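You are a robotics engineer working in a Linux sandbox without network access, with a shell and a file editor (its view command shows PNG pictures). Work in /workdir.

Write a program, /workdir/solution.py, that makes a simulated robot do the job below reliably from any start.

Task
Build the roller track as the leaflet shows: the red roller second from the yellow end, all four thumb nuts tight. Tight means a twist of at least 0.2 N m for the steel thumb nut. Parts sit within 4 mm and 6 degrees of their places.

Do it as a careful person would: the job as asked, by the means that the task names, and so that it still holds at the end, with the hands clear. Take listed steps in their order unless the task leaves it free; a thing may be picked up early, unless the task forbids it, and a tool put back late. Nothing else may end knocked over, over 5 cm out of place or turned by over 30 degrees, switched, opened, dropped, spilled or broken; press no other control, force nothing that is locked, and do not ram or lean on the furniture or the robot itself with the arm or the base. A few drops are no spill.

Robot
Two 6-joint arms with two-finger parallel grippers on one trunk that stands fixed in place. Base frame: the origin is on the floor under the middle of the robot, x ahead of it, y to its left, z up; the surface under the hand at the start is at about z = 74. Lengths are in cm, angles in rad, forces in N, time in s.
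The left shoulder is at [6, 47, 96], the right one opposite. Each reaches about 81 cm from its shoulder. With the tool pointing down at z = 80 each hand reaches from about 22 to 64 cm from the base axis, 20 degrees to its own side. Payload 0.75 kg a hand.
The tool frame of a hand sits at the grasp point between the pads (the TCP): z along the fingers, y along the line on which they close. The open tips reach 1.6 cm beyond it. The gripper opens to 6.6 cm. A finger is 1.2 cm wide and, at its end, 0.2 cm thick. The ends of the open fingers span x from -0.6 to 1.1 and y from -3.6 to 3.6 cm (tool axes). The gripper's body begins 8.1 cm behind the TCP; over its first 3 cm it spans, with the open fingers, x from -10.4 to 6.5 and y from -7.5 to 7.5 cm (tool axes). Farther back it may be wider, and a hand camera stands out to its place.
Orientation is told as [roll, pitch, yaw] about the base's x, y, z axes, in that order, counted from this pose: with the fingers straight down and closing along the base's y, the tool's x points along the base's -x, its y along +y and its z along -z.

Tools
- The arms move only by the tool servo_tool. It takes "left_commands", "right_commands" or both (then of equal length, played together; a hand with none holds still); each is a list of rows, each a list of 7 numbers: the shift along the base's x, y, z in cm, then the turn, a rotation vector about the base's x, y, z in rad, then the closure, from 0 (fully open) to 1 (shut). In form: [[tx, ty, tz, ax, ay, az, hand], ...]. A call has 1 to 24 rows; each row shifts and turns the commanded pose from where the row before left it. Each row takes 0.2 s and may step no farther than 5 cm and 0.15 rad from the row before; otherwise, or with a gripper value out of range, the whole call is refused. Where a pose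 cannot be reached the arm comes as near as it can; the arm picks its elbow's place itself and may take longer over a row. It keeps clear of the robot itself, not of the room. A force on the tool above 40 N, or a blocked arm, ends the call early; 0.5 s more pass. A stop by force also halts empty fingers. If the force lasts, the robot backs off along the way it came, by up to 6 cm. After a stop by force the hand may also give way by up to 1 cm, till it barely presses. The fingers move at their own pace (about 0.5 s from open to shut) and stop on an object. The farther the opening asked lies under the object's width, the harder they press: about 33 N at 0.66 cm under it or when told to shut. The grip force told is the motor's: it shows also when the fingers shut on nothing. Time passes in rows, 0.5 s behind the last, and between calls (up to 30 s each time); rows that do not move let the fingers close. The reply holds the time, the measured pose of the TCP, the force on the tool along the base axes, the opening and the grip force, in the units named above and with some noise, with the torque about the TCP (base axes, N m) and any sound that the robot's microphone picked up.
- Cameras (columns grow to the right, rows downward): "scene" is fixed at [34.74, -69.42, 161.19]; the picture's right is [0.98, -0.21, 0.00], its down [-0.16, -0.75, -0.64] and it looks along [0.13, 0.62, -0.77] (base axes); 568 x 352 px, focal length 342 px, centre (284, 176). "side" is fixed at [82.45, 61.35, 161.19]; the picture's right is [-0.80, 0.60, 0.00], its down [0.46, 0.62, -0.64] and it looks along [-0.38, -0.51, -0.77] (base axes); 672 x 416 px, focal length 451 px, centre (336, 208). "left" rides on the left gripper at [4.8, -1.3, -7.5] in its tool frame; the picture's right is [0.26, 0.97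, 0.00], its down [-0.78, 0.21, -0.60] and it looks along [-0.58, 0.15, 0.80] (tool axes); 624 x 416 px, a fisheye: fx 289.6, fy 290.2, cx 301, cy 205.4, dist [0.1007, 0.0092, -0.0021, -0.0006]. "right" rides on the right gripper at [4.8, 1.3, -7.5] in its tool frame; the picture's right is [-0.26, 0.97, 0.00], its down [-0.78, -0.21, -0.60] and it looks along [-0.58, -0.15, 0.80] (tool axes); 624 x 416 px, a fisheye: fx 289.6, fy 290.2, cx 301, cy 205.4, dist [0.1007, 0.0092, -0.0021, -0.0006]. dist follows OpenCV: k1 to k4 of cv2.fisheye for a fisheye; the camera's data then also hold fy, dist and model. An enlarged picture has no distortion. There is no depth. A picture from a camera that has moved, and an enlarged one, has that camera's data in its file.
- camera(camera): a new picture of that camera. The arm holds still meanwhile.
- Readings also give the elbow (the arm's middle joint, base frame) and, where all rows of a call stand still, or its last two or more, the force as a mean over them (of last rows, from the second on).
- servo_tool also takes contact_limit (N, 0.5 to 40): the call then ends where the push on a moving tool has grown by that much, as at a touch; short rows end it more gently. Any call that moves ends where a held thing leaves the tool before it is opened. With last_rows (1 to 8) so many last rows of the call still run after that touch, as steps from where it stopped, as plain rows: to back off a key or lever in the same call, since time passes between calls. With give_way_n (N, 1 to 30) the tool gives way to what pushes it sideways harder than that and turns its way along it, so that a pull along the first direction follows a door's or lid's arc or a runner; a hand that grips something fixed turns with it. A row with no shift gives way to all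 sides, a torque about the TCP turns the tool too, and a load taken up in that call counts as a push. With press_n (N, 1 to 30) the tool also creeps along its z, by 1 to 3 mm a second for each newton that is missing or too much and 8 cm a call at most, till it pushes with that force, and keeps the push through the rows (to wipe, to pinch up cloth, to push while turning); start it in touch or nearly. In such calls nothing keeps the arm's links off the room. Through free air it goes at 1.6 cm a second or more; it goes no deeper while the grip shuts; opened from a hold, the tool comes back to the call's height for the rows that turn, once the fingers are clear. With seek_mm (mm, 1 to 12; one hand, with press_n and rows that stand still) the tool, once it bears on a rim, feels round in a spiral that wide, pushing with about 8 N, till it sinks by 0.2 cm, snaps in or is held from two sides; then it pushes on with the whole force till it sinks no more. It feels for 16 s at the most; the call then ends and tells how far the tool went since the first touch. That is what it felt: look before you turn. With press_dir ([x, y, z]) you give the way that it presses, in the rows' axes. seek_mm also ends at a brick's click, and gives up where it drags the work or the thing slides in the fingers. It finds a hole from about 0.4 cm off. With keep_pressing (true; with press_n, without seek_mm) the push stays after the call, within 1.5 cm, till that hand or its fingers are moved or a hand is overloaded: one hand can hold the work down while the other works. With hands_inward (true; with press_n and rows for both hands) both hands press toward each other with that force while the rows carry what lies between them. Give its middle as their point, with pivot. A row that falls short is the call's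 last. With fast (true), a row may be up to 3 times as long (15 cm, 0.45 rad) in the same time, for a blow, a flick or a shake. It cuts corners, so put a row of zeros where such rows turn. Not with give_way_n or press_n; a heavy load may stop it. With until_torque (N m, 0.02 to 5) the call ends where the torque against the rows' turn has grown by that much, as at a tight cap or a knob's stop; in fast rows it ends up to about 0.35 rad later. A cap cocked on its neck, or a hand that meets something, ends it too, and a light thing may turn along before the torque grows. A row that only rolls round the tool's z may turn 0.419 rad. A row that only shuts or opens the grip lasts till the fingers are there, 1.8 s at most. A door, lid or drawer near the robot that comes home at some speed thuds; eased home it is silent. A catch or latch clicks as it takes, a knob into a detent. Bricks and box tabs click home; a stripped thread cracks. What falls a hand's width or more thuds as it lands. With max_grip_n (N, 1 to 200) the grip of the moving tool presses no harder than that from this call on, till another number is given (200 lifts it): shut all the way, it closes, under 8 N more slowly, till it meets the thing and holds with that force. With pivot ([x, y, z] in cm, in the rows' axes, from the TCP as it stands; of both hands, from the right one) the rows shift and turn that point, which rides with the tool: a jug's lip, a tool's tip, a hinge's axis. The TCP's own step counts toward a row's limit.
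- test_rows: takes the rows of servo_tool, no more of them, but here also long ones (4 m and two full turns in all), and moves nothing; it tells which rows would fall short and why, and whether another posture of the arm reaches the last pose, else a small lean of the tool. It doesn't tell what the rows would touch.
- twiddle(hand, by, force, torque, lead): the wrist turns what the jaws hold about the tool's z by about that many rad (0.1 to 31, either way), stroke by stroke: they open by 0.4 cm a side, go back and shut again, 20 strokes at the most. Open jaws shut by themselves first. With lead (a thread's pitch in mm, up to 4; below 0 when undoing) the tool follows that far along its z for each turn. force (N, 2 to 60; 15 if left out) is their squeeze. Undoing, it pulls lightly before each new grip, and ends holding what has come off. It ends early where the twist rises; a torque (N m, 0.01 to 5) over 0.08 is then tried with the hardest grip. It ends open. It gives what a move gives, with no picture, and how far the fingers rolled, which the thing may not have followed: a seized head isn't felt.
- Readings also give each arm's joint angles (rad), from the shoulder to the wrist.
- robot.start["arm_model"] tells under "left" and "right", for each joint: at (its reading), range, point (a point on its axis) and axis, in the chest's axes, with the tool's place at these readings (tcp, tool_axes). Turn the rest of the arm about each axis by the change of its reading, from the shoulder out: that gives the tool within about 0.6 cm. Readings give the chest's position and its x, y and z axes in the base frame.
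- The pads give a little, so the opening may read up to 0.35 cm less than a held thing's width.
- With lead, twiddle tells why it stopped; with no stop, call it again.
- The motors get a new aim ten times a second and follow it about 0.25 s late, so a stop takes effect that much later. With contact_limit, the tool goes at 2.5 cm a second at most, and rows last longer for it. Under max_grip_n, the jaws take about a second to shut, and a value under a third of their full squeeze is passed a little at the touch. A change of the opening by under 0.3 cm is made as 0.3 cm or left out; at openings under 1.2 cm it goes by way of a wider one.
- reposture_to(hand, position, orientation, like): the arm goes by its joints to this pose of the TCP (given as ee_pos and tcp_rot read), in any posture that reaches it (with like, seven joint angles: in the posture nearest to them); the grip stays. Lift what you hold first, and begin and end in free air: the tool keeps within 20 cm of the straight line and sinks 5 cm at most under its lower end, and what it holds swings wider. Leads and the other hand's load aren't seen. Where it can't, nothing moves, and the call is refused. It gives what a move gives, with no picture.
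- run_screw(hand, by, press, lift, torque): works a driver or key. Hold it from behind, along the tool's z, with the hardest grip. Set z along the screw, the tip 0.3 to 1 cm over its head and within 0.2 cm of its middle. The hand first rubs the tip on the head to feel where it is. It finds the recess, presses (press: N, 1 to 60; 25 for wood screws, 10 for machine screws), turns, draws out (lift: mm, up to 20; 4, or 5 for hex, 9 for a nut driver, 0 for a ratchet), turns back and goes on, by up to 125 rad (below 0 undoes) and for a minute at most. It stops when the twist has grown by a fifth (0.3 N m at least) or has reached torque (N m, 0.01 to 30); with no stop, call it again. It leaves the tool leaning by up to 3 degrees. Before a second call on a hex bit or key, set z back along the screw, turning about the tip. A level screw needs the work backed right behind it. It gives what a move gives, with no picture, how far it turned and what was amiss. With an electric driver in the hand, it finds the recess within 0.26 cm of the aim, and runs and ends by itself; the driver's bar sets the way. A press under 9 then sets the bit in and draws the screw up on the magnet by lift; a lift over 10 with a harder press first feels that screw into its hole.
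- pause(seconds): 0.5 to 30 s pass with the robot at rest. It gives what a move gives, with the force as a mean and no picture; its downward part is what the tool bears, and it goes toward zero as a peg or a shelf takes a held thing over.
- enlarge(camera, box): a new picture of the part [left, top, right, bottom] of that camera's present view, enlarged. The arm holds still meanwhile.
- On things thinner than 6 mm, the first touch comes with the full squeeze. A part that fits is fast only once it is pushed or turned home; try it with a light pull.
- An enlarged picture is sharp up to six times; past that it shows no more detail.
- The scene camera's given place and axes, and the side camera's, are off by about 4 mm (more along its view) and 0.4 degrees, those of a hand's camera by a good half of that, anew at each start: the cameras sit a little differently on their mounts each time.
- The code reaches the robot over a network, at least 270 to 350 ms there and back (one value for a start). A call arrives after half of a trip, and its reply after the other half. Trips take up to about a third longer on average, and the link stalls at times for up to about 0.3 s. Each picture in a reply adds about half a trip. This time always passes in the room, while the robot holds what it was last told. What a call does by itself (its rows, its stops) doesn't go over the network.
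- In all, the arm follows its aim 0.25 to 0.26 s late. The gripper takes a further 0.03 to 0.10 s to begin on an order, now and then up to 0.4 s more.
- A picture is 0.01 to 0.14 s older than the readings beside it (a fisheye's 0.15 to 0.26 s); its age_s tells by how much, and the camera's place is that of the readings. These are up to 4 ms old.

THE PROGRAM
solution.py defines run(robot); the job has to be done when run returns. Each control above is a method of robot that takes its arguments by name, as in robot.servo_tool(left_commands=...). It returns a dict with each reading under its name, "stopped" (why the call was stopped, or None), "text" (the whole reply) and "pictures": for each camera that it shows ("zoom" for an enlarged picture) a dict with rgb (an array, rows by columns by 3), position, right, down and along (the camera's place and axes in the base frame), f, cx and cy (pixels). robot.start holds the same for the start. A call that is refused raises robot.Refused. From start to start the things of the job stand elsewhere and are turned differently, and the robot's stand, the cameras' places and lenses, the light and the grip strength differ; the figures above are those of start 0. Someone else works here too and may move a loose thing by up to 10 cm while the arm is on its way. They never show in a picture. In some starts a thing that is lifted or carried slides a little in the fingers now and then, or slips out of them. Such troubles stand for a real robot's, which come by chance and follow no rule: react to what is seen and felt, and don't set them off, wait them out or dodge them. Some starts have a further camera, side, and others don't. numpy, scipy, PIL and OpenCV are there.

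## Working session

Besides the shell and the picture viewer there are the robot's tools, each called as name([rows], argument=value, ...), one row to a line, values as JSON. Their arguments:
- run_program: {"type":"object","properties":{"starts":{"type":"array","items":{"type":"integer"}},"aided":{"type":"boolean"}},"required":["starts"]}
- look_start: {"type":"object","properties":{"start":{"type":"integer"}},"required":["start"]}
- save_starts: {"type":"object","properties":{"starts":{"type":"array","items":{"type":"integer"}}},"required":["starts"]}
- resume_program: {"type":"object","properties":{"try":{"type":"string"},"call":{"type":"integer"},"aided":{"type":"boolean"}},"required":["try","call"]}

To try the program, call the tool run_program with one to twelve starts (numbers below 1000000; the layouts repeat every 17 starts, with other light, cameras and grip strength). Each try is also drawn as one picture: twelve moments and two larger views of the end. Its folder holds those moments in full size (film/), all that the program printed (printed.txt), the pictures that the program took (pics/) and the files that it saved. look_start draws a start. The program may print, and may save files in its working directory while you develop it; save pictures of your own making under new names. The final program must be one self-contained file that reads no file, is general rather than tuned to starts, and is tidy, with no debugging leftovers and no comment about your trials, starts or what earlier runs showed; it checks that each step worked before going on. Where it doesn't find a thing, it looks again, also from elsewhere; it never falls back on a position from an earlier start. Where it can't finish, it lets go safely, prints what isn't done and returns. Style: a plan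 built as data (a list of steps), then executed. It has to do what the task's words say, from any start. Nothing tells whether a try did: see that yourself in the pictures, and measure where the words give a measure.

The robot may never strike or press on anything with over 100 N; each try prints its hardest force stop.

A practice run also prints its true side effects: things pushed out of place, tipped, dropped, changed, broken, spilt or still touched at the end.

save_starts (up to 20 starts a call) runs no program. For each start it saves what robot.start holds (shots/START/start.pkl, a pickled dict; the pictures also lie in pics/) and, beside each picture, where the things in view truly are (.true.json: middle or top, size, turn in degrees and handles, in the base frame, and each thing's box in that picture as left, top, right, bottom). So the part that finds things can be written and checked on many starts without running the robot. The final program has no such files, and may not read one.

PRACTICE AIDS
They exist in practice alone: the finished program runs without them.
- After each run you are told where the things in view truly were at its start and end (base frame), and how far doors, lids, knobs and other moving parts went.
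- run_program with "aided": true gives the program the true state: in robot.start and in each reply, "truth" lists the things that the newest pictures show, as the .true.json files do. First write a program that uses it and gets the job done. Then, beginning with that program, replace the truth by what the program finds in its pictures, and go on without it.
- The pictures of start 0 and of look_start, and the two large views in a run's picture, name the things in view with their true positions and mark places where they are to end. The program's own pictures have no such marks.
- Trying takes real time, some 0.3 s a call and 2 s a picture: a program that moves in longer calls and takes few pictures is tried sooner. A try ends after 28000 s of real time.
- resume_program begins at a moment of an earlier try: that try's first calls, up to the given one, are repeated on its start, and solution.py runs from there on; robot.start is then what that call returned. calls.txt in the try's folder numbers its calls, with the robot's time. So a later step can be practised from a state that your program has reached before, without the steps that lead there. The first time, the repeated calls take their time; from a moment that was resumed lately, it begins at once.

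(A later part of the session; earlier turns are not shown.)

run_program(starts=[2000,2001,2002,2003,2004,2005,2006,2007,2008,2009,2010,2011])

```text
start 2000: the program ran to its end; ended at 1591 s after 844 calls; force stops 0; side effects: none; picture: runs/032_start2000/film.png
truly, at the start (base frame, cm): track frame middle [57.6, 6.3, 78.0], turned -86.0 degrees; plain roller middle [57.4, 55.7, 75.5], turned -129.0 degrees; plain roller middle [60.7, 36.2, 76.1], turned -87.0 degrees; plain roller middle [64.2, -21.5, 76.1], turned -112.0 degrees; plain roller middle [62.0, -27.1, 76.1], turned -112.0 degrees; brake roller middle [61.0, 30.2, 76.1], turned -87.0 degrees; plain roller middle [59.8, -32.7, 76.1], turned -112.0 degrees; guide rail middle [32.2, 7.6, 75.1], turned -85.0 degrees; guide rail middle [38.5, 6.4, 75.1], turned -91.0 degrees; end stop middle [41.4, 33.2, 76.3], turned 6.0 degrees; entry block middle [43.9, 49.6, 75.3], turned -160.0 degrees; steel thumb nut middle [46.5, -16.3, 74.7], turned -37.0 degrees; steel thumb nut middle [46.9, -23.7, 74.7], turned -129.0 degrees; steel thumb nut middle [35.3, -29.4, 74.7], turned -170.0 degrees; steel thumb nut middle [47.6, -29.1, 74.7], turned -67.0 degrees; roller rest middle [62.0, -27.1, 74.5], turned -112.0 degrees
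truly, at the end (base frame, cm): track frame middle [38.9, -0.3, 78.0], turned -90.0 degrees; plain roller middle [38.9, 12.2, 78.2], turned -90.0 degrees; plain roller middle [39.0, 7.2, 78.2], turned -90.0 degrees; plain roller middle [39.0, 2.2, 78.2], turned -90.0 degrees; plain roller middle [39.1, -2.7, 78.2], turned -90.0 degrees; brake roller middle [38.7, -7.8, 78.2], turned -90.0 degrees; plain roller middle [39.1, -12.8, 78.2], turned -90.0 degrees; guide rail middle [30.2, -0.4, 79.9], turned -90.0 degrees; guide rail middle [47.6, -0.4, 79.9], turned -90.0 degrees; end stop middle [39.0, -16.1, 79.3], turned -90.0 degrees; entry block middle [38.8, 15.5, 78.3], turned -90.0 degrees; steel thumb nut middle [30.1, 9.7, 81.7], turned 28.0 degrees; steel thumb nut middle [47.5, 9.7, 81.7], turned -90.0 degrees; steel thumb nut middle [30.2, -10.3, 81.7], turned -160.0 degrees; steel thumb nut middle [47.6, -10.3, 81.7], turned -105.0 degrees; roller rest middle [60.7, 36.2, 74.5], turned -87.0 degrees
mount thumb nut 1: the thumb nut does not lie as it did
The roller track is built, and its four thumb nuts are tight.

start 2001: the program ran to its end; ended at 1491 s after 807 calls; force stops 0; side effects: none; picture: runs/032_start2001/film.png
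truly, at the start (base frame, cm): track frame middle [49.6, 0.6, 78.0], turned -96.0 degrees; plain roller middle [52.0, 35.3, 76.1], turned -95.0 degrees; plain roller middle [51.5, 29.3, 76.1], turned -95.0 degrees; plain roller middle [54.3, -23.9, 76.1], turned -73.0 degrees; plain roller middle [56.0, -29.7, 76.1], turned -73.0 degrees; brake roller middle [51.0, 23.4, 76.1], turned -95.0 degrees; plain roller middle [57.8, -35.4, 76.1], turned -73.0 degrees; guide rail middle [27.9, 1.3, 75.1], turned -84.0 degrees; guide rail middle [34.5, -0.4, 75.1], turned -93.0 degrees; end stop middle [34.1, 32.1, 76.3], turned 95.0 degrees; entry block middle [38.4, 45.8, 75.3], turned 81.0 degrees; steel thumb nut middle [29.2, -20.8, 74.7], turned -84.0 degrees; steel thumb nut middle [40.1, -37.4, 74.7], turned 30.0 degrees; steel thumb nut middle [28.1, -30.7, 74.7], turned -152.0 degrees; steel thumb nut middle [51.4, -47.7, 74.7], turned 170.0 degrees; roller rest middle [56.0, -29.7, 74.5], turned -73.0 degrees
truly, at the end (base frame, cm): track frame middle [34.0, 0.2, 78.0], turned -90.0 degrees; plain roller middle [34.1, 12.7, 78.2], turned -90.0 degrees; plain roller middle [34.0, 7.8, 78.2], turned -90.0 degrees; plain roller middle [33.8, 2.7, 78.2], turned -90.0 degrees; plain roller middle [34.0, -2.2, 78.2], turned -90.0 degrees; brake roller middle [34.0, -7.3, 78.2], turned -90.0 degrees; plain roller middle [34.0, -12.2, 78.2], turned -90.0 degrees; guide rail middle [25.3, 0.1, 79.9], turned -90.0 degrees; guide rail middle [42.7, 0.2, 79.9], turned -90.0 degrees; end stop middle [34.0, -15.5, 79.3], turned -90.0 degrees; entry block middle [34.0, 16.0, 78.3], turned 90.0 degrees; steel thumb nut middle [42.7, 10.2, 81.7], turned -82.0 degrees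; steel thumb nut middle [25.3, -9.8, 81.7], turned 40.0 degrees; steel thumb nut middle [25.3, 10.2, 81.7], turned -143.0 degrees; steel thumb nut middle [42.7, -9.8, 81.7], turned -167.0 degrees; roller rest middle [51.5, 29.3, 74.5], turned -95.0 degrees
The roller track is built, and its four thumb nuts are tight.

start 2002: the program ran to its end; ended at 4209 s after 1674 calls; force stops 0; side effects: none; picture: runs/032_start2002/film.png
truly, at the start (base frame, cm): track frame middle [58.7, 5.3, 78.0], turned -97.0 degrees; plain roller middle [50.3, 40.9, 76.1], turned -87.0 degrees; plain roller middle [50.6, 34.9, 76.1], turned -87.0 degrees; plain roller middle [53.3, -19.0, 76.1], turned -85.0 degrees; plain roller middle [53.8, -25.0, 76.1], turned -85.0 degrees; brake roller middle [50.9, 28.9, 76.1], turned -87.0 degrees; plain roller middle [54.3, -31.0, 76.1], turned -85.0 degrees; guide rail middle [31.2, 8.3, 75.1], turned -92.0 degrees; guide rail middle [38.7, 7.4, 75.1], turned -96.0 degrees; end stop middle [34.4, 34.5, 76.3], turned 46.0 degrees; entry block middle [68.2, 40.6, 75.3], turned -55.0 degrees; steel thumb nut middle [37.5, -13.7, 74.7], turned 36.0 degrees; steel thumb nut middle [33.1, -22.1, 74.7], turned 52.0 degrees; steel thumb nut middle [40.6, -23.2, 74.7], turned -158.0 degrees; steel thumb nut middle [53.3, -39.0, 74.7], turned 150.0 degrees; roller rest middle [53.8, -25.0, 74.5], turned -85.0 degrees
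truly, at the end (base frame, cm): track frame middle [38.8, 1.8, 78.0], turned -90.0 degrees; plain roller middle [38.7, 14.3, 78.2], turned -90.0 degrees; plain roller middle [38.9, 9.3, 78.2], turned -90.0 degrees; plain roller middle [38.7, 4.4, 78.2], turned -90.0 degrees; plain roller middle [38.7, -0.6, 78.2], turned -90.0 degrees; brake roller middle [38.7, -5.7, 78.2], turned -90.0 degrees; plain roller middle [38.8, -10.6, 78.2], turned -90.0 degrees; guide rail middle [47.5, 1.9, 79.9], turned -90.0 degrees; guide rail middle [30.0, 1.9, 79.9], turned -90.0 degrees; end stop middle [38.8, -13.9, 79.3], turned -90.0 degrees; entry block middle [38.8, 17.6, 78.3], turned -90.0 degrees; steel thumb nut middle [38.5, 20.1, 74.7], turned -24.0 degrees; steel thumb nut middle [30.1, 11.8, 81.7], turned 40.0 degrees; steel thumb nut middle [40.6, -23.2, 74.7], turned -158.0 degrees; steel thumb nut middle [53.3, -39.0, 74.7], turned 150.0 degrees; roller rest middle [50.6, 35.0, 74.5], turned -87.0 degrees
lay each end stop ready: a move was stopped: stopped in row 5 (right hand): the held thing left the tool; the commanded pose is now the measured one
mount thumb nut 2: a move was stopped: stopped in row 10 (left hand): the held thing left the tool; the commanded pose is now the measured one
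find the frame and the parts: not found: thumb nut
find the frame and the parts: not found: thumb nut
find the frame and the parts: not found: thumb nut
find the frame and the parts: not found: thumb nut
find the frame and the parts: not found: thumb nut
find the frame and the parts: not found: thumb nut
find the frame and the parts: not found: thumb nut
Not done: find the frame and the parts; set upright what has tipped over; mount thumb nut 2; tighten thumb nut 2; mount thumb nut 3; tighten thumb nut 3; mount thumb nut 4; tighten thumb nut 4; check the track

start 2003: the program ran to its end; ended at 1589 s after 834 calls; force stops 0; side effects: none; picture: runs/032_start2003/film.png
truly, at the start (base frame, cm): track frame middle [59.4, 7.4, 78.0], turned -89.0 degrees; plain roller middle [61.1, 52.3, 75.5], turned -102.0 degrees; plain roller middle [57.2, 36.1, 76.1], turned -93.0 degrees; plain roller middle [58.4, -15.2, 76.1], turned -93.0 degrees; plain roller middle [58.0, -21.2, 76.1], turned -93.0 degrees; brake roller middle [56.9, 30.1, 76.1], turned -93.0 degrees; plain roller middle [57.7, -27.2, 76.1], turned -93.0 degrees; guide rail middle [33.8, 4.0, 75.1], turned -90.0 degrees; guide rail middle [44.6, 4.3, 75.1], turned -95.0 degrees; end stop middle [40.3, 33.2, 76.3], turned 174.0 degrees; entry block middle [32.9, 40.8, 75.3], turned -24.0 degrees; steel thumb nut middle [34.3, -20.9, 74.7], turned 169.0 degrees; steel thumb nut middle [47.1, -33.6, 74.7], turned -50.0 degrees; steel thumb nut middle [43.8, -22.4, 74.7], turned -30.0 degrees; steel thumb nut middle [57.9, -37.0, 74.7], turned -167.0 degrees; roller rest middle [58.0, -21.2, 74.5], turned -93.0 degrees
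truly, at the end (base frame, cm): track frame middle [38.0, 0.5, 78.0], turned -88.0 degrees; plain roller middle [37.5, 13.0, 78.2], turned -88.0 degrees; plain roller middle [37.7, 8.0, 78.2], turned -88.0 degrees; plain roller middle [37.9, 3.1, 78.2], turned -88.0 degrees; plain roller middle [38.0, -2.0, 78.2], turned -88.0 degrees; brake roller middle [38.2, -7.0, 78.2], turned -88.0 degrees; plain roller middle [38.4, -11.9, 78.2], turned -88.0 degrees; guide rail middle [46.8, 0.7, 79.9], turned -88.0 degrees; guide rail middle [29.4, 0.4, 79.9], turned 92.0 degrees; end stop middle [38.5, -15.2, 79.3], turned 92.0 degrees; entry block middle [37.5, 16.3, 78.3], turned -88.0 degrees; steel thumb nut middle [29.0, 10.3, 81.7], turned 147.0 degrees; steel thumb nut middle [47.0, -9.2, 81.7], turned -65.0 degrees; steel thumb nut middle [46.4, 10.8, 81.7], turned 9.0 degrees; steel thumb nut middle [29.6, -9.7, 81.7], turned -126.0 degrees; roller rest middle [57.2, 36.1, 74.5], turned -93.0 degrees
The roller track is built, and its four thumb nuts are tight.

start 2004: the program ran to its end; ended at 1515 s after 798 calls; force stops 0; side effects: none; picture: runs/032_start2004/film.png
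truly, at the start (base frame, cm): track frame middle [51.0, 0.0, 78.0], turned -92.0 degrees; plain roller middle [54.7, 39.6, 76.1], turned -105.0 degrees; plain roller middle [53.2, 33.8, 76.1], turned -105.0 degrees; plain roller middle [55.6, -23.3, 76.1], turned -91.0 degrees; plain roller middle [55.5, -29.3, 76.1], turned -91.0 degrees; brake roller middle [51.6, 28.0, 76.1], turned -105.0 degrees; plain roller middle [55.4, -35.3, 76.1], turned -91.0 degrees; guide rail middle [29.1, 1.9, 75.1], turned -90.0 degrees; guide rail middle [35.6, 2.5, 75.1], turned -93.0 degrees; end stop middle [33.8, 44.5, 76.3], turned 28.0 degrees; entry block middle [35.6, 29.1, 75.3], turned 164.0 degrees; steel thumb nut middle [32.4, -26.7, 74.7], turned 127.0 degrees; steel thumb nut middle [44.5, -46.4, 74.7], turned 106.0 degrees; steel thumb nut middle [37.2, -19.4, 74.7], turned -77.0 degrees; steel thumb nut middle [40.2, -30.0, 74.7], turned -122.0 degrees; roller rest middle [55.5, -29.3, 74.5], turned -91.0 degrees
truly, at the end (base frame, cm): track frame middle [33.9, 0.3, 78.0], turned -90.0 degrees; plain roller middle [33.8, 12.8, 78.2], turned -90.0 degrees; plain roller middle [34.0, 7.8, 78.2], turned -89.0 degrees; plain roller middle [33.9, 2.8, 78.2], turned -90.0 degrees; plain roller middle [34.0, -2.2, 78.2], turned -90.0 degrees; brake roller middle [33.9, -7.2, 78.2], turned -90.0 degrees; plain roller middle [33.9, -12.2, 78.2], turned -90.0 degrees; guide rail middle [42.7, 0.3, 79.9], turned -90.0 degrees; guide rail middle [25.3, 0.1, 79.9], turned -90.0 degrees; end stop middle [34.0, -15.5, 79.3], turned -90.0 degrees; entry block middle [33.8, 16.0, 78.3], turned -90.0 degrees; steel thumb nut middle [42.5, 10.3, 81.7], turned 87.0 degrees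; steel thumb nut middle [42.6, -9.7, 81.7], turned 112.0 degrees; steel thumb nut middle [25.1, 10.2, 81.7], turned -64.0 degrees; steel thumb nut middle [25.2, -9.8, 81.7], turned -129.0 degrees; roller rest middle [53.2, 33.9, 74.5], turned -105.0 degrees
The roller track is built, and its four thumb nuts are tight.

start 2005: the program ran to its end; ended at 1591 s after 841 calls; force stops 0; side effects: none; picture: runs/032_start2005/film.png
truly, at the start (base frame, cm): track frame middle [52.6, 2.0, 78.0], turned -87.0 degrees; plain roller middle [53.7, 37.0, 76.1], turned -101.0 degrees; plain roller middle [52.6, 31.1, 76.1], turned -101.0 degrees; plain roller middle [57.7, -28.3, 76.1], turned -129.0 degrees; plain roller middle [53.9, -33.0, 76.1], turned -129.0 degrees; brake roller middle [51.5, 25.3, 76.1], turned -101.0 degrees; plain roller middle [50.1, -37.7, 76.1], turned -129.0 degrees; guide rail middle [30.4, 4.5, 75.1], turned -90.0 degrees; guide rail middle [34.5, -11.0, 75.1], turned -91.0 degrees; end stop middle [37.5, 35.6, 76.3], turned 178.0 degrees; entry block middle [31.2, 34.2, 75.3], turned -14.0 degrees; steel thumb nut middle [34.5, -32.8, 74.7], turned -25.0 degrees; steel thumb nut middle [28.0, -30.4, 74.7], turned 85.0 degrees; steel thumb nut middle [28.2, -20.5, 74.7], turned -16.0 degrees; steel thumb nut middle [34.5, -42.4, 74.7], turned 148.0 degrees; roller rest middle [52.6, 31.1, 74.5], turned -101.0 degrees
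truly, at the end (base frame, cm): track frame middle [33.8, -0.1, 78.0], turned -90.0 degrees; plain roller middle [33.9, 12.4, 78.2], turned -90.0 degrees; plain roller middle [33.7, 7.5, 78.2], turned -90.0 degrees; plain roller middle [33.8, 2.5, 78.2], turned -90.0 degrees; plain roller middle [33.9, -2.5, 78.2], turned -90.0 degrees; brake roller middle [33.7, -7.6, 78.2], turned -90.0 degrees; plain roller middle [33.7, -12.6, 78.2], turned -90.0 degrees; guide rail middle [25.1, 0.0, 79.9], turned -90.0 degrees; guide rail middle [42.5, 0.0, 79.9], turned -90.0 degrees; end stop middle [33.8, -15.8, 79.3], turned 90.0 degrees; entry block middle [33.8, 15.7, 78.3], turned 91.0 degrees; steel thumb nut middle [25.0, -10.1, 81.7], turned -25.0 degrees; steel thumb nut middle [25.1, 9.9, 81.7], turned 92.0 degrees; steel thumb nut middle [42.5, 9.9, 81.7], turned -21.0 degrees; steel thumb nut middle [42.4, -10.1, 81.7], turned 139.0 degrees; roller rest middle [52.6, 31.1, 74.5], turned -101.0 degrees
mount entry block 1: the entry block does not lie as it did
The roller track is built, and its four thumb nuts are tight.

start 2006: the program ran to its end; ended at 1803 s after 977 calls; force stops 0; side effects: none; picture: runs/032_start2006/film.png
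truly, at the start (base frame, cm): track frame middle [54.4, 0.6, 78.0], turned -87.0 degrees; plain roller middle [64.3, 37.8, 76.1], turned -127.0 degrees; plain roller middle [60.7, 33.0, 76.1], turned -127.0 degrees; plain roller middle [60.6, -27.1, 76.1], turned -71.0 degrees; plain roller middle [62.5, -32.8, 76.1], turned -71.0 degrees; brake roller middle [57.1, 28.1, 76.1], turned -127.0 degrees; plain roller middle [64.4, -38.5, 76.1], turned -71.0 degrees; guide rail middle [32.0, -0.6, 75.1], turned -88.0 degrees; guide rail middle [36.8, 0.8, 75.1], turned -89.0 degrees; end stop middle [40.1, 38.7, 76.3], turned -91.0 degrees; entry block middle [36.1, 28.8, 75.3], turned -136.0 degrees; steel thumb nut middle [35.3, -27.3, 74.7], turned 8.0 degrees; steel thumb nut middle [45.9, -25.2, 74.7], turned 80.0 degrees; steel thumb nut middle [35.3, -22.5, 74.7], turned 21.0 degrees; steel thumb nut middle [32.8, -40.5, 74.7], turned -155.0 degrees; roller rest middle [60.7, 33.0, 74.5], turned -127.0 degrees
truly, at the end (base frame, cm): track frame middle [38.7, 0.4, 78.0], turned -89.0 degrees; plain roller middle [38.7, 12.9, 78.2], turned -89.0 degrees; plain roller middle [38.8, 7.9, 78.2], turned -89.0 degrees; plain roller middle [38.7, 2.9, 78.2], turned -89.0 degrees; plain roller middle [38.8, -2.1, 78.2], turned -90.0 degrees; brake roller middle [38.9, -7.1, 78.2], turned -89.0 degrees; plain roller middle [38.7, -12.1, 78.2], turned -90.0 degrees; guide rail middle [30.0, 0.3, 79.9], turned -89.0 degrees; guide rail middle [47.3, 0.4, 79.9], turned -89.0 degrees; end stop middle [38.8, -15.3, 79.3], turned 91.0 degrees; entry block middle [38.6, 16.1, 78.3], turned -89.0 degrees; steel thumb nut middle [47.5, -9.5, 81.7], turned -16.0 degrees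; steel thumb nut middle [47.3, 10.5, 81.7], turned 119.0 degrees; steel thumb nut middle [29.9, 10.3, 81.7], turned 27.0 degrees; steel thumb nut middle [30.1, -9.7, 81.7], turned -120.0 degrees; roller rest middle [60.7, 32.9, 74.5], turned -127.0 degrees
lay each thumb nut ready: a move was stopped: stopped in row 8 (left hand): the held thing left the tool; the commanded pose is now the measured one
mount thumb nut 3: the thumb nut does not lie as it did
The roller track is built, and its four thumb nuts are tight.

start 2007: the program ran to its end; ended at 1669 s after 885 calls; force stops 0; side effects: none; picture: runs/032_start2007/film.png
truly, at the start (base frame, cm): track frame middle [59.6, -2.6, 78.0], turned -86.0 degrees; plain roller middle [58.6, 33.8, 76.1], turned -93.0 degrees; plain roller middle [58.3, 27.8, 76.1], turned -93.0 degrees; plain roller middle [51.0, -29.6, 76.1], turned -83.0 degrees; plain roller middle [51.8, -35.6, 76.1], turned -83.0 degrees; brake roller middle [57.9, 21.9, 76.1], turned -93.0 degrees; plain roller middle [52.5, -41.5, 76.1], turned -83.0 degrees; guide rail middle [34.8, -6.0, 75.1], turned 94.0 degrees; guide rail middle [40.0, -4.0, 75.1], turned -90.0 degrees; end stop middle [36.2, 17.2, 76.3], turned 87.0 degrees; entry block middle [37.0, 28.5, 75.3], turned -39.0 degrees; steel thumb nut middle [39.1, -32.6, 74.7], turned -38.0 degrees; steel thumb nut middle [39.8, -40.0, 74.7], turned -12.0 degrees; steel thumb nut middle [45.6, -19.0, 74.7], turned -77.0 degrees; steel thumb nut middle [55.6, -53.3, 74.7], turned 140.0 degrees; roller rest middle [51.8, -35.6, 74.5], turned -83.0 degrees
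truly, at the end (base frame, cm): track frame middle [38.7, -0.2, 78.0], turned -90.0 degrees; plain roller middle [38.9, 12.3, 78.2], turned -90.0 degrees; plain roller middle [38.9, 7.3, 78.2], turned -90.0 degrees; plain roller middle [38.6, 2.3, 78.2], turned -90.0 degrees; plain roller middle [38.7, -2.6, 78.2], turned -90.0 degrees; brake roller middle [38.8, -7.7, 78.2], turned -90.0 degrees; plain roller middle [38.9, -12.6, 78.2], turned -90.0 degrees; guide rail middle [30.1, -0.1, 79.9], turned 90.0 degrees; guide rail middle [47.4, -0.1, 79.9], turned -89.0 degrees; end stop middle [38.8, -15.9, 79.3], turned -90.0 degrees; entry block middle [38.7, 15.6, 78.3], turned -90.0 degrees; steel thumb nut middle [47.4, 9.8, 81.7], turned -6.0 degrees; steel thumb nut middle [47.5, -10.2, 81.7], turned -8.0 degrees; steel thumb nut middle [30.0, 9.8, 81.7], turned -68.0 degrees; steel thumb nut middle [30.1, -10.2, 81.7], turned 176.0 degrees; roller rest middle [51.8, -35.6, 74.5], turned -83.0 degrees
lay each rail ready: a move was stopped: stopped in row 9 (right hand): the held thing left the tool; the commanded pose is now the measured one
mount thumb nut 2: a move was stopped: stopped in row 6 (left hand): the held thing left the tool; the commanded pose is now the measured one
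The roller track is built, and its four thumb nuts are tight.

start 2008: the program ran to its end; ended at 1992 s after 988 calls; force stops 0; side effects: none; picture: runs/032_start2008/film.png
truly, at the start (base frame, cm): track frame middle [49.4, 11.1, 78.0], turned -94.0 degrees; plain roller middle [56.0, 59.5, 75.5], turned 106.0 degrees; plain roller middle [52.6, 41.9, 76.1], turned -88.0 degrees; plain roller middle [51.1, -14.9, 76.1], turned -83.0 degrees; plain roller middle [51.8, -20.9, 76.1], turned -83.0 degrees; brake roller middle [52.8, 35.9, 76.1], turned -88.0 degrees; plain roller middle [52.6, -26.8, 76.1], turned -83.0 degrees; guide rail middle [31.1, 13.2, 75.1], turned -89.0 degrees; guide rail middle [35.0, 11.0, 75.1], turned -90.0 degrees; end stop middle [37.9, 39.8, 76.3], turned 144.0 degrees; entry block middle [29.5, 43.7, 75.3], turned 6.0 degrees; steel thumb nut middle [26.6, 1.2, 74.7], turned -9.0 degrees; steel thumb nut middle [51.0, -34.0, 74.7], turned 86.0 degrees; steel thumb nut middle [38.4, -14.6, 74.7], turned 21.0 degrees; steel thumb nut middle [38.9, -19.8, 74.7], turned -31.0 degrees; roller rest middle [51.8, -20.9, 74.5], turned -83.0 degrees
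truly, at the end (base frame, cm): track frame middle [33.8, -0.2, 78.0], turned -90.0 degrees; plain roller middle [33.8, 12.3, 78.2], turned -90.0 degrees; plain roller middle [33.9, 7.3, 78.2], turned -90.0 degrees; plain roller middle [33.7, -12.7, 78.2], turned -90.0 degrees; plain roller middle [33.8, 2.4, 78.2], turned -90.0 degrees; brake roller middle [33.8, -7.7, 78.2], turned -90.0 degrees; plain roller middle [33.9, -2.6, 78.2], turned -90.0 degrees; guide rail middle [25.0, -0.2, 79.9], turned -90.0 degrees; guide rail middle [42.5, -0.1, 79.9], turned -90.0 degrees; end stop middle [33.7, -15.9, 79.3], turned -90.0 degrees; entry block middle [33.8, 15.7, 78.3], turned 90.0 degrees; steel thumb nut middle [42.5, 9.8, 81.7], turned 16.0 degrees; steel thumb nut middle [25.0, -10.1, 81.7], turned 94.0 degrees; steel thumb nut middle [25.1, 9.9, 81.7], turned -94.0 degrees; steel thumb nut middle [42.4, -10.2, 81.7], turned -86.0 degrees; roller rest middle [52.6, 41.9, 74.5], turned -88.0 degrees
lay each thumb nut ready: a move was stopped: stopped in row 11 (left hand): the held thing left the tool; the commanded pose is now the measured one
lay each thumb nut ready: the thumb nut does not lie as it did
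mount thumb nut 1: a move was stopped: stopped in row 6 (left hand): the held thing left the tool; the commanded pose is now the measured one
The roller track is built, and its four thumb nuts are tight.

start 2009: the program ran to its end; ended at 2201 s after 1191 calls; force stops 0; side effects: none; picture: runs/032_start2009/film.png
truly, at the start (base frame, cm): track frame middle [52.4, 2.9, 78.0], turned 87.0 degrees; plain roller middle [55.9, 44.2, 75.5], turned -98.0 degrees; plain roller middle [49.2, 30.8, 76.1], turned -91.0 degrees; plain roller middle [55.4, -23.2, 76.1], turned -108.0 degrees; plain roller middle [53.5, -28.9, 76.1], turned -108.0 degrees; brake roller middle [49.1, 24.8, 76.1], turned -91.0 degrees; plain roller middle [51.7, -34.6, 76.1], turned -108.0 degrees; guide rail middle [27.5, 1.9, 75.1], turned -91.0 degrees; guide rail middle [34.4, 2.6, 75.1], turned -86.0 degrees; end stop middle [36.0, 27.5, 76.3], turned -8.0 degrees; entry block middle [28.8, 33.5, 75.3], turned 15.0 degrees; steel thumb nut middle [38.3, -27.4, 74.7], turned 64.0 degrees; steel thumb nut middle [31.0, -37.4, 74.7], turned -32.0 degrees; steel thumb nut middle [32.2, -21.1, 74.7], turned 178.0 degrees; steel thumb nut middle [53.3, -43.8, 74.7], turned -54.0 degrees; roller rest middle [53.5, -28.9, 74.5], turned -108.0 degrees
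truly, at the end (base frame, cm): track frame middle [34.3, 0.1, 78.0], turned 90.0 degrees; plain roller middle [34.4, 12.6, 78.2], turned -90.0 degrees; plain roller middle [34.4, 2.6, 78.2], turned -90.0 degrees; plain roller middle [34.3, -2.3, 78.2], turned -90.0 degrees; plain roller middle [34.4, -7.3, 78.2], turned -90.0 degrees; brake roller middle [34.3, 7.6, 78.2], turned -90.0 degrees; plain roller middle [34.3, -12.3, 78.2], turned -90.0 degrees; guide rail middle [43.1, 0.2, 79.9], turned -90.0 degrees; guide rail middle [25.7, 0.0, 79.9], turned -90.0 degrees; end stop middle [34.3, 15.9, 79.3], turned 90.0 degrees; entry block middle [34.3, -15.6, 78.3], turned -90.0 degrees; steel thumb nut middle [25.6, 10.1, 81.7], turned 72.0 degrees; steel thumb nut middle [25.6, -9.9, 81.7], turned -22.0 degrees; steel thumb nut middle [43.0, 10.1, 81.7], turned 154.0 degrees; steel thumb nut middle [43.0, -9.9, 81.7], turned -15.0 degrees; roller rest middle [49.2, 30.8, 74.5], turned -91.0 degrees
lay each entry block ready: the entry block does not lie as it did
tighten thumb nut 1: the thumb nut does not get tight
mount thumb nut 2: a move was stopped: stopped in row 5 (right hand): the held thing left the tool; the commanded pose is now the measured one
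The roller track is built, and its four thumb nuts are tight.

start 2010: the program ran to its end; ended at 1538 s after 703 calls; force stops 0; side effects: none; picture: runs/032_start2010/film.png
truly, at the start (base frame, cm): track frame middle [53.7, 11.3, 78.0], turned -88.0 degrees; plain roller middle [54.4, 46.3, 76.1], turned -87.0 degrees; plain roller middle [54.7, 40.4, 76.1], turned -87.0 degrees; plain roller middle [63.9, -17.0, 76.1], turned -95.0 degrees; plain roller middle [63.4, -22.9, 76.1], turned -95.0 degrees; brake roller middle [55.0, 34.4, 76.1], turned -87.0 degrees; plain roller middle [62.9, -28.9, 76.1], turned -95.0 degrees; guide rail middle [33.4, 20.4, 75.1], turned -97.0 degrees; guide rail middle [40.4, 3.0, 75.1], turned -90.0 degrees; end stop middle [40.2, 38.5, 76.3], turned 180.0 degrees; entry block middle [59.3, 60.4, 75.3], turned 135.0 degrees; steel thumb nut middle [33.1, -0.2, 74.7], turned -22.0 degrees; steel thumb nut middle [40.1, -18.4, 74.7], turned -18.0 degrees; steel thumb nut middle [34.9, -18.4, 74.7], turned -112.0 degrees; steel thumb nut middle [35.3, -23.8, 74.7], turned 136.0 degrees; roller rest middle [54.7, 40.4, 74.5], turned -87.0 degrees
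truly, at the end (base frame, cm): track frame middle [53.7, 11.3, 78.0], turned -88.0 degrees; plain roller middle [54.4, 46.3, 76.1], turned -87.0 degrees; plain roller middle [54.7, 40.4, 76.1], turned -87.0 degrees; plain roller middle [63.9, -17.0, 76.1], turned -95.0 degrees; plain roller middle [63.4, -22.9, 76.1], turned -95.0 degrees; brake roller middle [55.0, 34.4, 76.1], turned -87.0 degrees; plain roller middle [62.9, -28.9, 76.1], turned -95.0 degrees; guide rail middle [45.3, 59.9, 75.1], turned 29.0 degrees; guide rail middle [58.7, 52.4, 75.1], turned 0.0 degrees; end stop middle [45.1, -25.8, 76.3], turned 120.0 degrees; entry block middle [59.3, 60.4, 75.3], turned 135.0 degrees; steel thumb nut middle [39.2, 29.8, 74.7], turned 9.0 degrees; steel thumb nut middle [31.2, 0.1, 75.3], turned 65.0 degrees; steel thumb nut middle [38.9, -34.7, 74.7], turned -140.0 degrees; steel thumb nut middle [35.3, -23.8, 74.7], turned 136.0 degrees; roller rest middle [54.7, 40.4, 74.5], turned -87.0 degrees
lay each rail ready: a move was stopped: stopped in row 5 (left hand): the held thing left the tool; the commanded pose is now the measured one
lay each thumb nut ready: the thumb nut has slipped out of the hand
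lay each thumb nut ready: the thumb nut does not lie as it did
set upright what has tipped over: an arm has not followed its way
set upright what has tipped over: an arm has not followed its way
set upright what has tipped over: an arm has not followed its way
set upright what has tipped over: an arm has not followed its way
set upright what has tipped over: an arm has not followed its way
set upright what has tipped over: an arm has not followed its way
set upright what has tipped over: an arm has not followed its way
Not done: set upright what has tipped over; find a way for the frame; lay each rail ready; lay each end stop ready; lay each entry block ready; lay each thumb nut ready; lay each red roller ready; lay each plain roller ready; draw the frame nearer; mount red roller 1; mount plain roller 1; mount plain roller 2; mount plain roller 3; mount plain roller 4; mount plain roller 5; mount end stop 1; mount entry block 1; mount rail 1; mount rail 2; mount thumb nut 1; tighten thumb nut 1; mount thumb nut 2; tighten thumb nut 2; mount thumb nut 3; tighten thumb nut 3; mount thumb nut 4; tighten thumb nut 4; check the track

start 2011: the program ran to its end; ended at 1778 s after 946 calls; force stops 0; side effects: none; picture: runs/032_start2011/film.png
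truly, at the start (base frame, cm): track frame middle [53.3, -5.5, 78.0], turned -89.0 degrees; plain roller middle [48.1, 44.3, 75.5], turned 10.0 degrees; plain roller middle [56.7, 22.5, 76.1], turned -87.0 degrees; plain roller middle [59.5, -29.3, 76.1], turned -109.0 degrees; plain roller middle [57.5, -35.0, 76.1], turned -109.0 degrees; brake roller middle [57.0, 16.6, 76.1], turned -87.0 degrees; plain roller middle [55.5, -40.7, 76.1], turned -109.0 degrees; guide rail middle [33.8, -1.5, 75.1], turned 88.0 degrees; guide rail middle [39.2, -4.5, 75.1], turned -90.0 degrees; end stop middle [41.5, 21.5, 76.3], turned -164.0 degrees; entry block middle [31.9, 25.2, 75.3], turned 9.0 degrees; steel thumb nut middle [32.2, -22.1, 74.7], turned 10.0 degrees; steel thumb nut middle [31.8, -35.7, 74.7], turned -140.0 degrees; steel thumb nut middle [38.5, -24.7, 74.7], turned 175.0 degrees; steel thumb nut middle [37.5, -33.2, 74.7], turned -66.0 degrees; roller rest middle [57.5, -35.0, 74.5], turned -109.0 degrees
truly, at the end (base frame, cm): track frame middle [37.4, 0.0, 78.0], turned -90.0 degrees; plain roller middle [37.5, 12.5, 78.2], turned 90.0 degrees; plain roller middle [37.2, 7.6, 78.2], turned -90.0 degrees; plain roller middle [37.6, 2.6, 78.2], turned -90.0 degrees; plain roller middle [37.3, -2.4, 78.2], turned -90.0 degrees; brake roller middle [37.4, -7.5, 78.2], turned -90.0 degrees; plain roller middle [37.4, -12.5, 78.2], turned -90.0 degrees; guide rail middle [46.0, 0.1, 79.9], turned 90.0 degrees; guide rail middle [28.8, 0.2, 79.9], turned -90.0 degrees; end stop middle [37.3, -15.7, 79.3], turned 90.0 degrees; entry block middle [37.5, 15.8, 78.3], turned 90.0 degrees; steel thumb nut middle [46.1, 10.0, 81.7], turned -62.0 degrees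; steel thumb nut middle [28.6, -9.9, 81.7], turned -132.0 degrees; steel thumb nut middle [28.7, 10.1, 81.7], turned -176.0 degrees; steel thumb nut middle [46.0, -10.0, 81.7], turned -64.0 degrees; roller rest middle [57.5, -35.0, 74.5], turned -109.0 degrees
lay each thumb nut ready: the thumb nut does not lie as it did
lay each thumb nut ready: a move was stopped: stopped in row 10 (left hand): the held thing left the tool; the commanded pose is now the measured one
The roller track is built, and its four thumb nuts are tight.
```

```bash
cd /workdir/dev && sed -n 235,283p src/b_shapes.py && cat src/c_vision.py && sed -n 1,20p src/d_arm.py && sed -n 305,332p src/d_arm.py
```

```text
            tool = shifted(tool, 0.25 * (self is NUT) * placed[:3, 2] + upended * (3.5 * placed[:3, 0] - Z))
            tool = shifted(tool, max(0, TABLE + 0.25 - carry(tool, FINGERTIP_CORNERS)[:, 2].min()) * Z)
            grips.append((inverse(placed) @ tool, tilts[tilt]))
        return grips

    def spins(self):
        """The turns that leave the part as it is, each with the lean that it gives the hand."""
        if self.round_about == 2:
            return [(pose(axes=rotation(yaw * Z)), 0.0) for yaw in np.arange(12) * np.pi / 6]
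        rolls = np.linspace(-0.36, 0.36, 9) if self.round_about == 0 else [0.0]
        return [(pose(axes=rotation(yaw * Z) @ rotation(roll * X)), abs(roll)) for yaw in (0, np.pi) for roll in rolls]

    def upright(self, placed):
        """The same place, told with the part's z as near to up as its roundness allows."""
        if self.round_about != 0:
            return placed
        across = unit(np.cross(Z, placed[:3, 0]))
        return pose(placed[:3, 3], np.stack([placed[:3, 0], across, np.cross(placed[:3, 0], across)], axis=1))


def bar_kind(name, size, hole_x, hole_radius, cue, colour, offset, bite, entry):
    shape = bar_shape(size, hole_x, hole_radius, cue)
    righting = {ON_SIDE: (0.57, 0, 0)} if size[2] < 3 else {ON_SIDE: ON_END, ON_END: UPRIGHT}
    return Kind(name, size, shape, colour, offset, size[2] / 2 - bite, 2.13, entry, hole_x, righting)


def roller_kind(name, cue, colour):
    shape = roller_shape(cue)
    return Kind(name, (16.8, 3, 3), shape, colour, 3.0, -0.6, 2.87, 1.0, 8.0, {}, round_about=0)


RAIL = bar_kind("rail", (34, 2.2, 2.2), STUD_X, 0.36, BLUE, "blue", 6.2, 1.5, STUD_TOP - WALL_TOP)
END_STOP = bar_kind("end stop", (12, 2.2, 4.6), PIN_Y, 0.45, YELLOW, "yellow", 0.4, 2.1, PIN_TOP - BAR_TOP)
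ENTRY_BLOCK = bar_kind("entry block", (12, 2.2, 2.6), PIN_Y, 0.46, DARK, "dark", 0.4, 1.3, PIN_TOP - BAR_TOP)
RED_ROLLER = roller_kind("red roller", RED, "red")
PLAIN_ROLLER = roller_kind("plain roller", ANY, "light")
NUT = Kind("thumb nut", (2.4, 2.4, 1.42), nut_shape(), "grey", 0.0, -0.5, 2.36, 0.6, 0.0,
           {(0, 0.87, 0): UPRIGHT, (0, np.pi / 2, 0): (0, 0.22, 0), FLIPPED: (0, 1.79, 0)}, round_about=2)

# The leaflet: each sort of part with its seats in the frame's axes, in the order of the steps.
AXLE_HEIGHT, RAIL_TOP, THREAD = SLOT_FLOOR + AXLE_RADIUS, WALL_TOP + 2.2, 0.6
LEAFLET = {
    RED_ROLLER: [flat(SLOTS[1], 0, np.pi / 2, AXLE_HEIGHT)],
    PLAIN_ROLLER: [flat(x, 0, np.pi / 2, AXLE_HEIGHT) for x in SLOTS if x != SLOTS[1]],
    END_STOP: [flat(BAR_X, 0, np.pi / 2, BAR_TOP + 2.3)],
    ENTRY_BLOCK: [flat(-BAR_X, 0, np.pi / 2, BAR_TOP + 1.3)],
    RAIL: [flat(0, y, 0, WALL_TOP + 1.1) for y in (-STUD_Y, STUD_Y)],
    NUT: [flat(x, y, 0, RAIL_TOP + 0.71) for x in (-STUD_X, STUD_X) for y in (-STUD_Y, STUD_Y)],
}


# ---------------------------------------------------------------- pictures

# Two convex pieces round one finger, in the tool's axes, with y counted from its pad.
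FINGER = (np.array([(0.9, 0, 1.75), (-0.35, 0, 1.85), (0.9, 0.2, 1.75), (-0.35, 0.2, 1.85), (2.1, 0, -3.8),
                    (2.1, 2.3, -3.8), (-2.0, 0, -4.6), (-2.0, 2.3, -4.6)]),
          np.array([(2.1, 0, -3.8), (2.1, 2.4, -3.8), (2.9, 0, -4.7), (2.9, 2.5, -4.7), (2.8, 0, -5.8),
                    (2.8, 2.7, -5.8), (2.1, 0, -7.3), (2.1, 2.7, -7.3), (-2.0, 0, -4.6), (-2.0, 2.7, -4.6),
                    (-2.0, 0.6, -7.5), (-2.0, 2.7, -7.5)]))


class Picture:
    """A picture with its lens. `camera` is where it was taken from, as far as that is known."""

    def __init__(self, shot):
        self.lens = {key: value for key, value in shot.items() if key != "rgb"}
        self.fisheye = shot.get("model") == "fisheye"
        self.rgb = cv2.GaussianBlur(shot["rgb"].astype(np.float32), (0, 0), 0.6)
        self.size = np.array(self.rgb.shape[1::-1])
        self.focal = np.array([shot["f"], shot.get("fy", shot["f"])])
        self.centre = np.array([shot["cx"], shot["cy"]])
        axes = Rotation.from_matrix(np.array([shot["right"], shot["down"], shot["along"]]).T).as_matrix()
        self.camera = pose(shot["position"], axes)
        self.blind = np.zeros(self.rgb.shape[:2], np.uint8)

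    def project(self, points):
        """The pixels of points that are given in the camera's axes."""
        if not self.fisheye:
            return points[..., :2] / np.maximum(points[..., 2:], 0.05) * self.focal + self.centre
        radius = np.maximum(np.hypot(points[..., 0], points[..., 1]), 1e-9)
        angle = np.minimum(np.arctan2(radius, points[..., 2]), 1.5)
        bent = angle * np.polyval([*self.lens["dist"][::-1], 1], angle ** 2)
        return points[..., :2] * (bent / radius)[..., None] * self.focal + self.centre

    def shows(self, pixels, margin=3):
        inside = np.all((pixels >= margin) & (pixels < self.size - margin - 1), axis=-1)
        cells = np.clip(pixels, 0, self.size - 1).astype(int)
        return inside & (self.blind[cells[..., 1], cells[..., 0]] == 0)

    def sample(self, pixels, method=cv2.INTER_LINEAR):
        return cv2.remap(self.rgb, pixels.astype(np.float32), None, method, borderMode=cv2.BORDER_REPLICATE)

    def edge_score(self, pixels, across, cue, blur):
        """For each row of pixels, how well the picture's slopes there suit edges of these directions and cues."""
        smooth = cv2.GaussianBlur(np.log(self.rgb + 12), (0, 0), blur) * np.float32(blur)
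        pixels = pixels.astype(np.float32)
        fall = 0
        for axis in (0, 1):
            slope = cv2.Sobel(smooth, -1, 1 - axis, axis, scale=-0.3) * (self.blind == 0)[..., None]
            fall = fall + cv2.remap(slope, pixels, None, cv2.INTER_LINEAR) * across[:, axis, None].astype(np.float32)
        suits = np.where(cue.any(axis=1), np.einsum("dpc,pc->dp", fall, cue.astype(np.float32)),
                         np.linalg.norm(fall, axis=2) / 3.5)
        return np.clip(suits, -0.1, 0.25).mean(axis=1)

    def unmasked(self):
        result = copy(self)
        result.blind = np.zeros_like(self.blind)
        return result

    def mask(self, corners):
        """Blinds the picture to a convex body, whose corners are given in the camera's axes."""
        pixels = self.project(np.linspace(corners[:, None], corners[None], 5).reshape(-1, 3))
        cv2.fillConvexPoly(self.blind, cv2.convexHull(np.clip(pixels, -5000, 5000).round().astype(np.int32)), 1)

    def without(self, boxes, placed):
        """The picture, blind to some boxes of a body whose pose is given in the camera's axes."""
        result = copy(self)
        result.blind = self.blind.copy()
        for low, high in boxes:
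            cuts = np.linspace(low[0], high[0], int((high[0] - low[0]) / 6) + 2)
            for ends in zip(cuts, cuts[1:]):
                result.mask(carry(placed, np.array(list(itertools.product(ends, *np.c_[low[1:], high[1:]])))))
        return result

    def mask_fingers(self, mount, opening, margin):
        for piece, side in itertools.product(FINGER, (-1, 1)):
            self.mask(carry(inverse(mount), (piece + opening / 2 * Y) * (1, side, 1)))
        width = 2 * round(margin * self.focal[0]) + 1
        self.blind = cv2.dilate(self.blind, cv2.getStructuringElement(cv2.MORPH_ELLIPSE, (width, width)))
        if self.fisheye:
            columns, rows = np.meshgrid(*map(np.arange, self.size))
            self.blind[np.hypot(columns - self.centre[0], rows - self.centre[1]) > 355] = 1


@dataclass
class Fit:
    """A body's pose in the camera's axes, what the picture tells of it, and the share of its edges that showed."""
    placed: np.ndarray
    information: np.ndarray
    quality: float
    count: int


class Outline:
    """The edges of a shape as they should appear in a picture."""

    def __init__(self, picture, shape, placed, obstacles):
        self.picture = picture
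        points, along, off, cue = shape.seen_from(inverse(placed)[:3, 3])
        in_camera = carry(placed, points)
        pixels = picture.project(in_camera)
        keep = picture.shows(pixels) & (in_camera[:, 2] > 0.5)
        for obstacle, where in obstacles:
            keep &= ~obstacle.hides(carry(inverse(where), in_camera), inverse(where)[:3, 3])
        self.points, self.cue, self.pixels = points[keep], cue[keep], pixels[keep]
        self.along = unit(picture.project(carry(placed, self.points + 0.01 * along[keep])) - self.pixels)
        across = self.along[:, ::-1] * (-1, 1)
        outward = picture.project(carry(placed, self.points + 0.01 * off[keep])) - self.pixels
        self.across = across * np.where(dot(across, outward) < 0, -1, 1)[:, None]

    def profiles(self, reach):
        """Across each edge: the offsets, how well the change there suits the cue, and how strong it is."""
        offsets = np.arange(-reach - 2, reach + 2.01, 0.5)
        line = self.pixels[:, None] + offsets[:, None] * self.across[:, None]
        colours = sum(self.picture.sample(line + step * self.along[:, None]) for step in (-1.3, 0, 1.3)) / 3
        fall = colours[:, :-4] - colours[:, 4:]
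        relative = fall / (colours[:, :-4] + colours[:, 4:] + 24) * 2
        suits = np.where(self.cue.any(axis=1)[:, None], dot(relative, self.cue[:, None]),
                         np.linalg.norm(relative, axis=2) / 2)
        return offsets[2:-2], suits, np.linalg.norm(fall, axis=2)

    def match(self, reach):
        """For each edge point, how far off the most likely edge in the picture lies, and whether there is one."""
        offsets, suits, strength = self.profiles(reach)
        signal = strength if reach <= 2 else suits
        peak = (signal[:, 1:-1] >= signal[:, :-2]) & (signal[:, 1:-1] > signal[:, 2:]) & (suits[:, 1:-1] > 0.04)
        score = peak * np.sqrt(np.clip(suits[:, 1:-1], 0, 0.5)) * np.exp(-(offsets[1:-1] / reach) ** 2)
        best, rows = score.argmax(axis=1), np.arange(len(score))
        before, at, after = (signal[rows, best + step] for step in range(3))
        found = score[rows, best] > 0
        return offsets[best + 1] + found * 0.25 * (before - after) / np.minimum(before - 2 * at + after, -1e-6), found


def pixel_slopes(picture, placed, points):
    """How the pixels of a body's points move with a twist of that body."""
    here = picture.project(carry(placed, points))
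    nudged = [picture.project(carry(placed @ from_twist(step), points)) for step in np.eye(6) * 1e-4]
    return np.stack([there - here for there in nudged], axis=-1) / 1e-4


def fit_shape(picture, shape, guess, looseness, reaches=(6, 4, 2.5, 1.5, 1.5), obstacles=(), start=None):
    """Moves a shape from its guessed pose, as far as the covariance allows, until it lies on the picture's edges."""
    prior = np.linalg.inv(looseness)
    placed = guess if start is None else start
    for reach in reaches:
        outline = Outline(picture, shape, placed, obstacles)
        if len(outline.points) < 12:
            return Fit(guess, np.zeros((6, 6)), 0.0, 0)
        offsets, found = outline.match(reach)
        points, across = outline.points[found], outline.across[found]
        slopes = np.einsum("pij,pi->pj", pixel_slopes(picture, placed, points), across)
        miss, scale = -offsets[found], max(0.5, 0.35 * reach)
        strayed, step = to_twist(inverse(guess) @ placed), np.zeros(6)
        for _ in range(5):
            weights = 1 / (1 + ((miss + slopes @ step) / scale) ** 2) ** 2 / (2 * scale) ** 2
            information = (slopes.T * weights) @ slopes
            step = -np.linalg.solve(information + prior, (slopes.T * weights) @ miss + prior @ strayed)
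        placed = placed @ from_twist(step)
    hits = np.sum(np.abs(miss + slopes @ step) < 1.0)
    return Fit(placed, information, hits / len(found), len(found))


def search_shape(picture, shape, guess, looseness, obstacles=(), draws=2500, tries=4, enough=0.75):
    """Like fit_shape, for a guess that may be far off: draws poses by the covariance and fits the likeliest."""
    outline = Outline(picture, shape, guess, obstacles)
    if len(outline.points) < 12:
        return Fit(guess, np.zeros((6, 6)), 0.0, 0)
    few = np.linspace(0, len(outline.points) - 1, min(len(outline.points), 220)).astype(int)
    slopes = pixel_slopes(picture, guess, outline.points[few]) @ np.linalg.cholesky(looseness)
    width = np.sqrt(np.mean(np.sum(slopes ** 2, axis=(1, 2))))
    if width < 2.5:
        return fit_shape(picture, shape, guess, looseness, obstacles=obstacles)
    random = np.random.default_rng(0)
    steps = 1.3 * random.normal(size=(draws, 6))
    for blur, keep in ((max(1.5, width / 7), 40), (max(1.2, width / 14), 12), (1.0, 12)):
        pixels = outline.pixels[few] + np.einsum("pij,dj->dpi", slopes, steps)
        score = picture.edge_score(pixels, outline.across[few], outline.cue[few], blur) - 0.001 * dot(steps, steps)
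        likeliest = np.argsort(-score)[:keep]
        found, places = steps[likeliest], pixels[likeliest]
        steps = np.r_[found, np.repeat(found, 400 // keep + 20, axis=0)]
        steps[keep:] += random.normal(size=steps[keep:].shape) * 0.9 * blur / width
    best, tried = None, []
    for step, place in zip(found, places):
        if len(tried) < tries and all(np.abs(place - other).mean() > 2 for other in tried):
            tried.append(place)
            start = guess @ from_twist(np.linalg.cholesky(looseness) @ step)
            fit = fit_shape(picture, shape, guess, looseness, (7, 5, 3.5, 2.5, 1.5, 1.5), obstacles, start)
            best = fit if best is None or fit.quality > best.quality else best
            if best.quality > enough:
                break
    return best


# ---------------------------------------------------------------- arms

SHOULDER = {hand: np.array([6.0, 47.0 * SIDE[hand], 96.0]) for hand in HANDS}
UPPER_ARM, FOREARM, HAND_LENGTH = np.array([5.955, 0, 30.0]), 30.0, 19.97
JOINT_LOW = np.array([-1.7, -1.7, 0.48, -1.5, 0.35, -2.9])
JOINT_HIGH = np.array([1.7, 1.18, 3.0, 1.5, 2.15, 2.9])
# How far the command of each joint must lead before friction lets the joint follow.
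SLACK = np.array([0.002, 0.014, 0.006, 0.003, 0.004, 0.003])


class Trouble(Exception):
    """A step did not work out."""


def forward(hand, joints):
    """The tool's pose at these joint angles."""
    spin, placed = -SIDE[hand] * Z, pose(SHOULDER[hand])
    links = (0 * Z, UPPER_ARM, FOREARM * Z, 0 * Z, 0 * Z, HAND_LENGTH * Z)
            self.reply = reply
        return reply

    def move(self, goals, step):
        """Moves the arms together, each along a straight line."""
        self.play({arm: arm.commands(arm.line(arm.tool, goal, step)) for arm, goal in goals.items()})

    def play(self, commands, touching=False):
        """Plays commanded joint angles on one arm or both. In touch, what the arm lags is kept as its strain."""
        rows = {arm: arm.rows(joints) for arm, joints in commands.items()}
        count = max(1, *map(len, rows.values()))
        rows = {arm.hand + "_commands": own + arm.still(count - len(own)) for arm, own in rows.items()}
        for first in range(0, count, 24):
            stopped = self.call("servo_tool", **{key: own[first:first + 24] for key, own in rows.items()})["stopped"]
            if stopped:
                self.break_off(commands, f"a move was stopped: {stopped}")
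        for arm, joints in commands.items():
            arm.command, arm.lead = arm.command + joints[-1] - joints[0], wrapped(joints[-1] - arm.joints)
            if not touching:
                arm.lead = np.clip(arm.lead, -SLACK, SLACK)
        if any(np.abs(arm.command - arm.joints).max() > 0.2 for arm in commands):
            self.break_off(commands, "an arm has not followed its way")

    @staticmethod
    def break_off(arms, reason):
        for arm in arms:
            arm.command, arm.lead = arm.joints, np.zeros(6)
        raise Trouble(reason)
```

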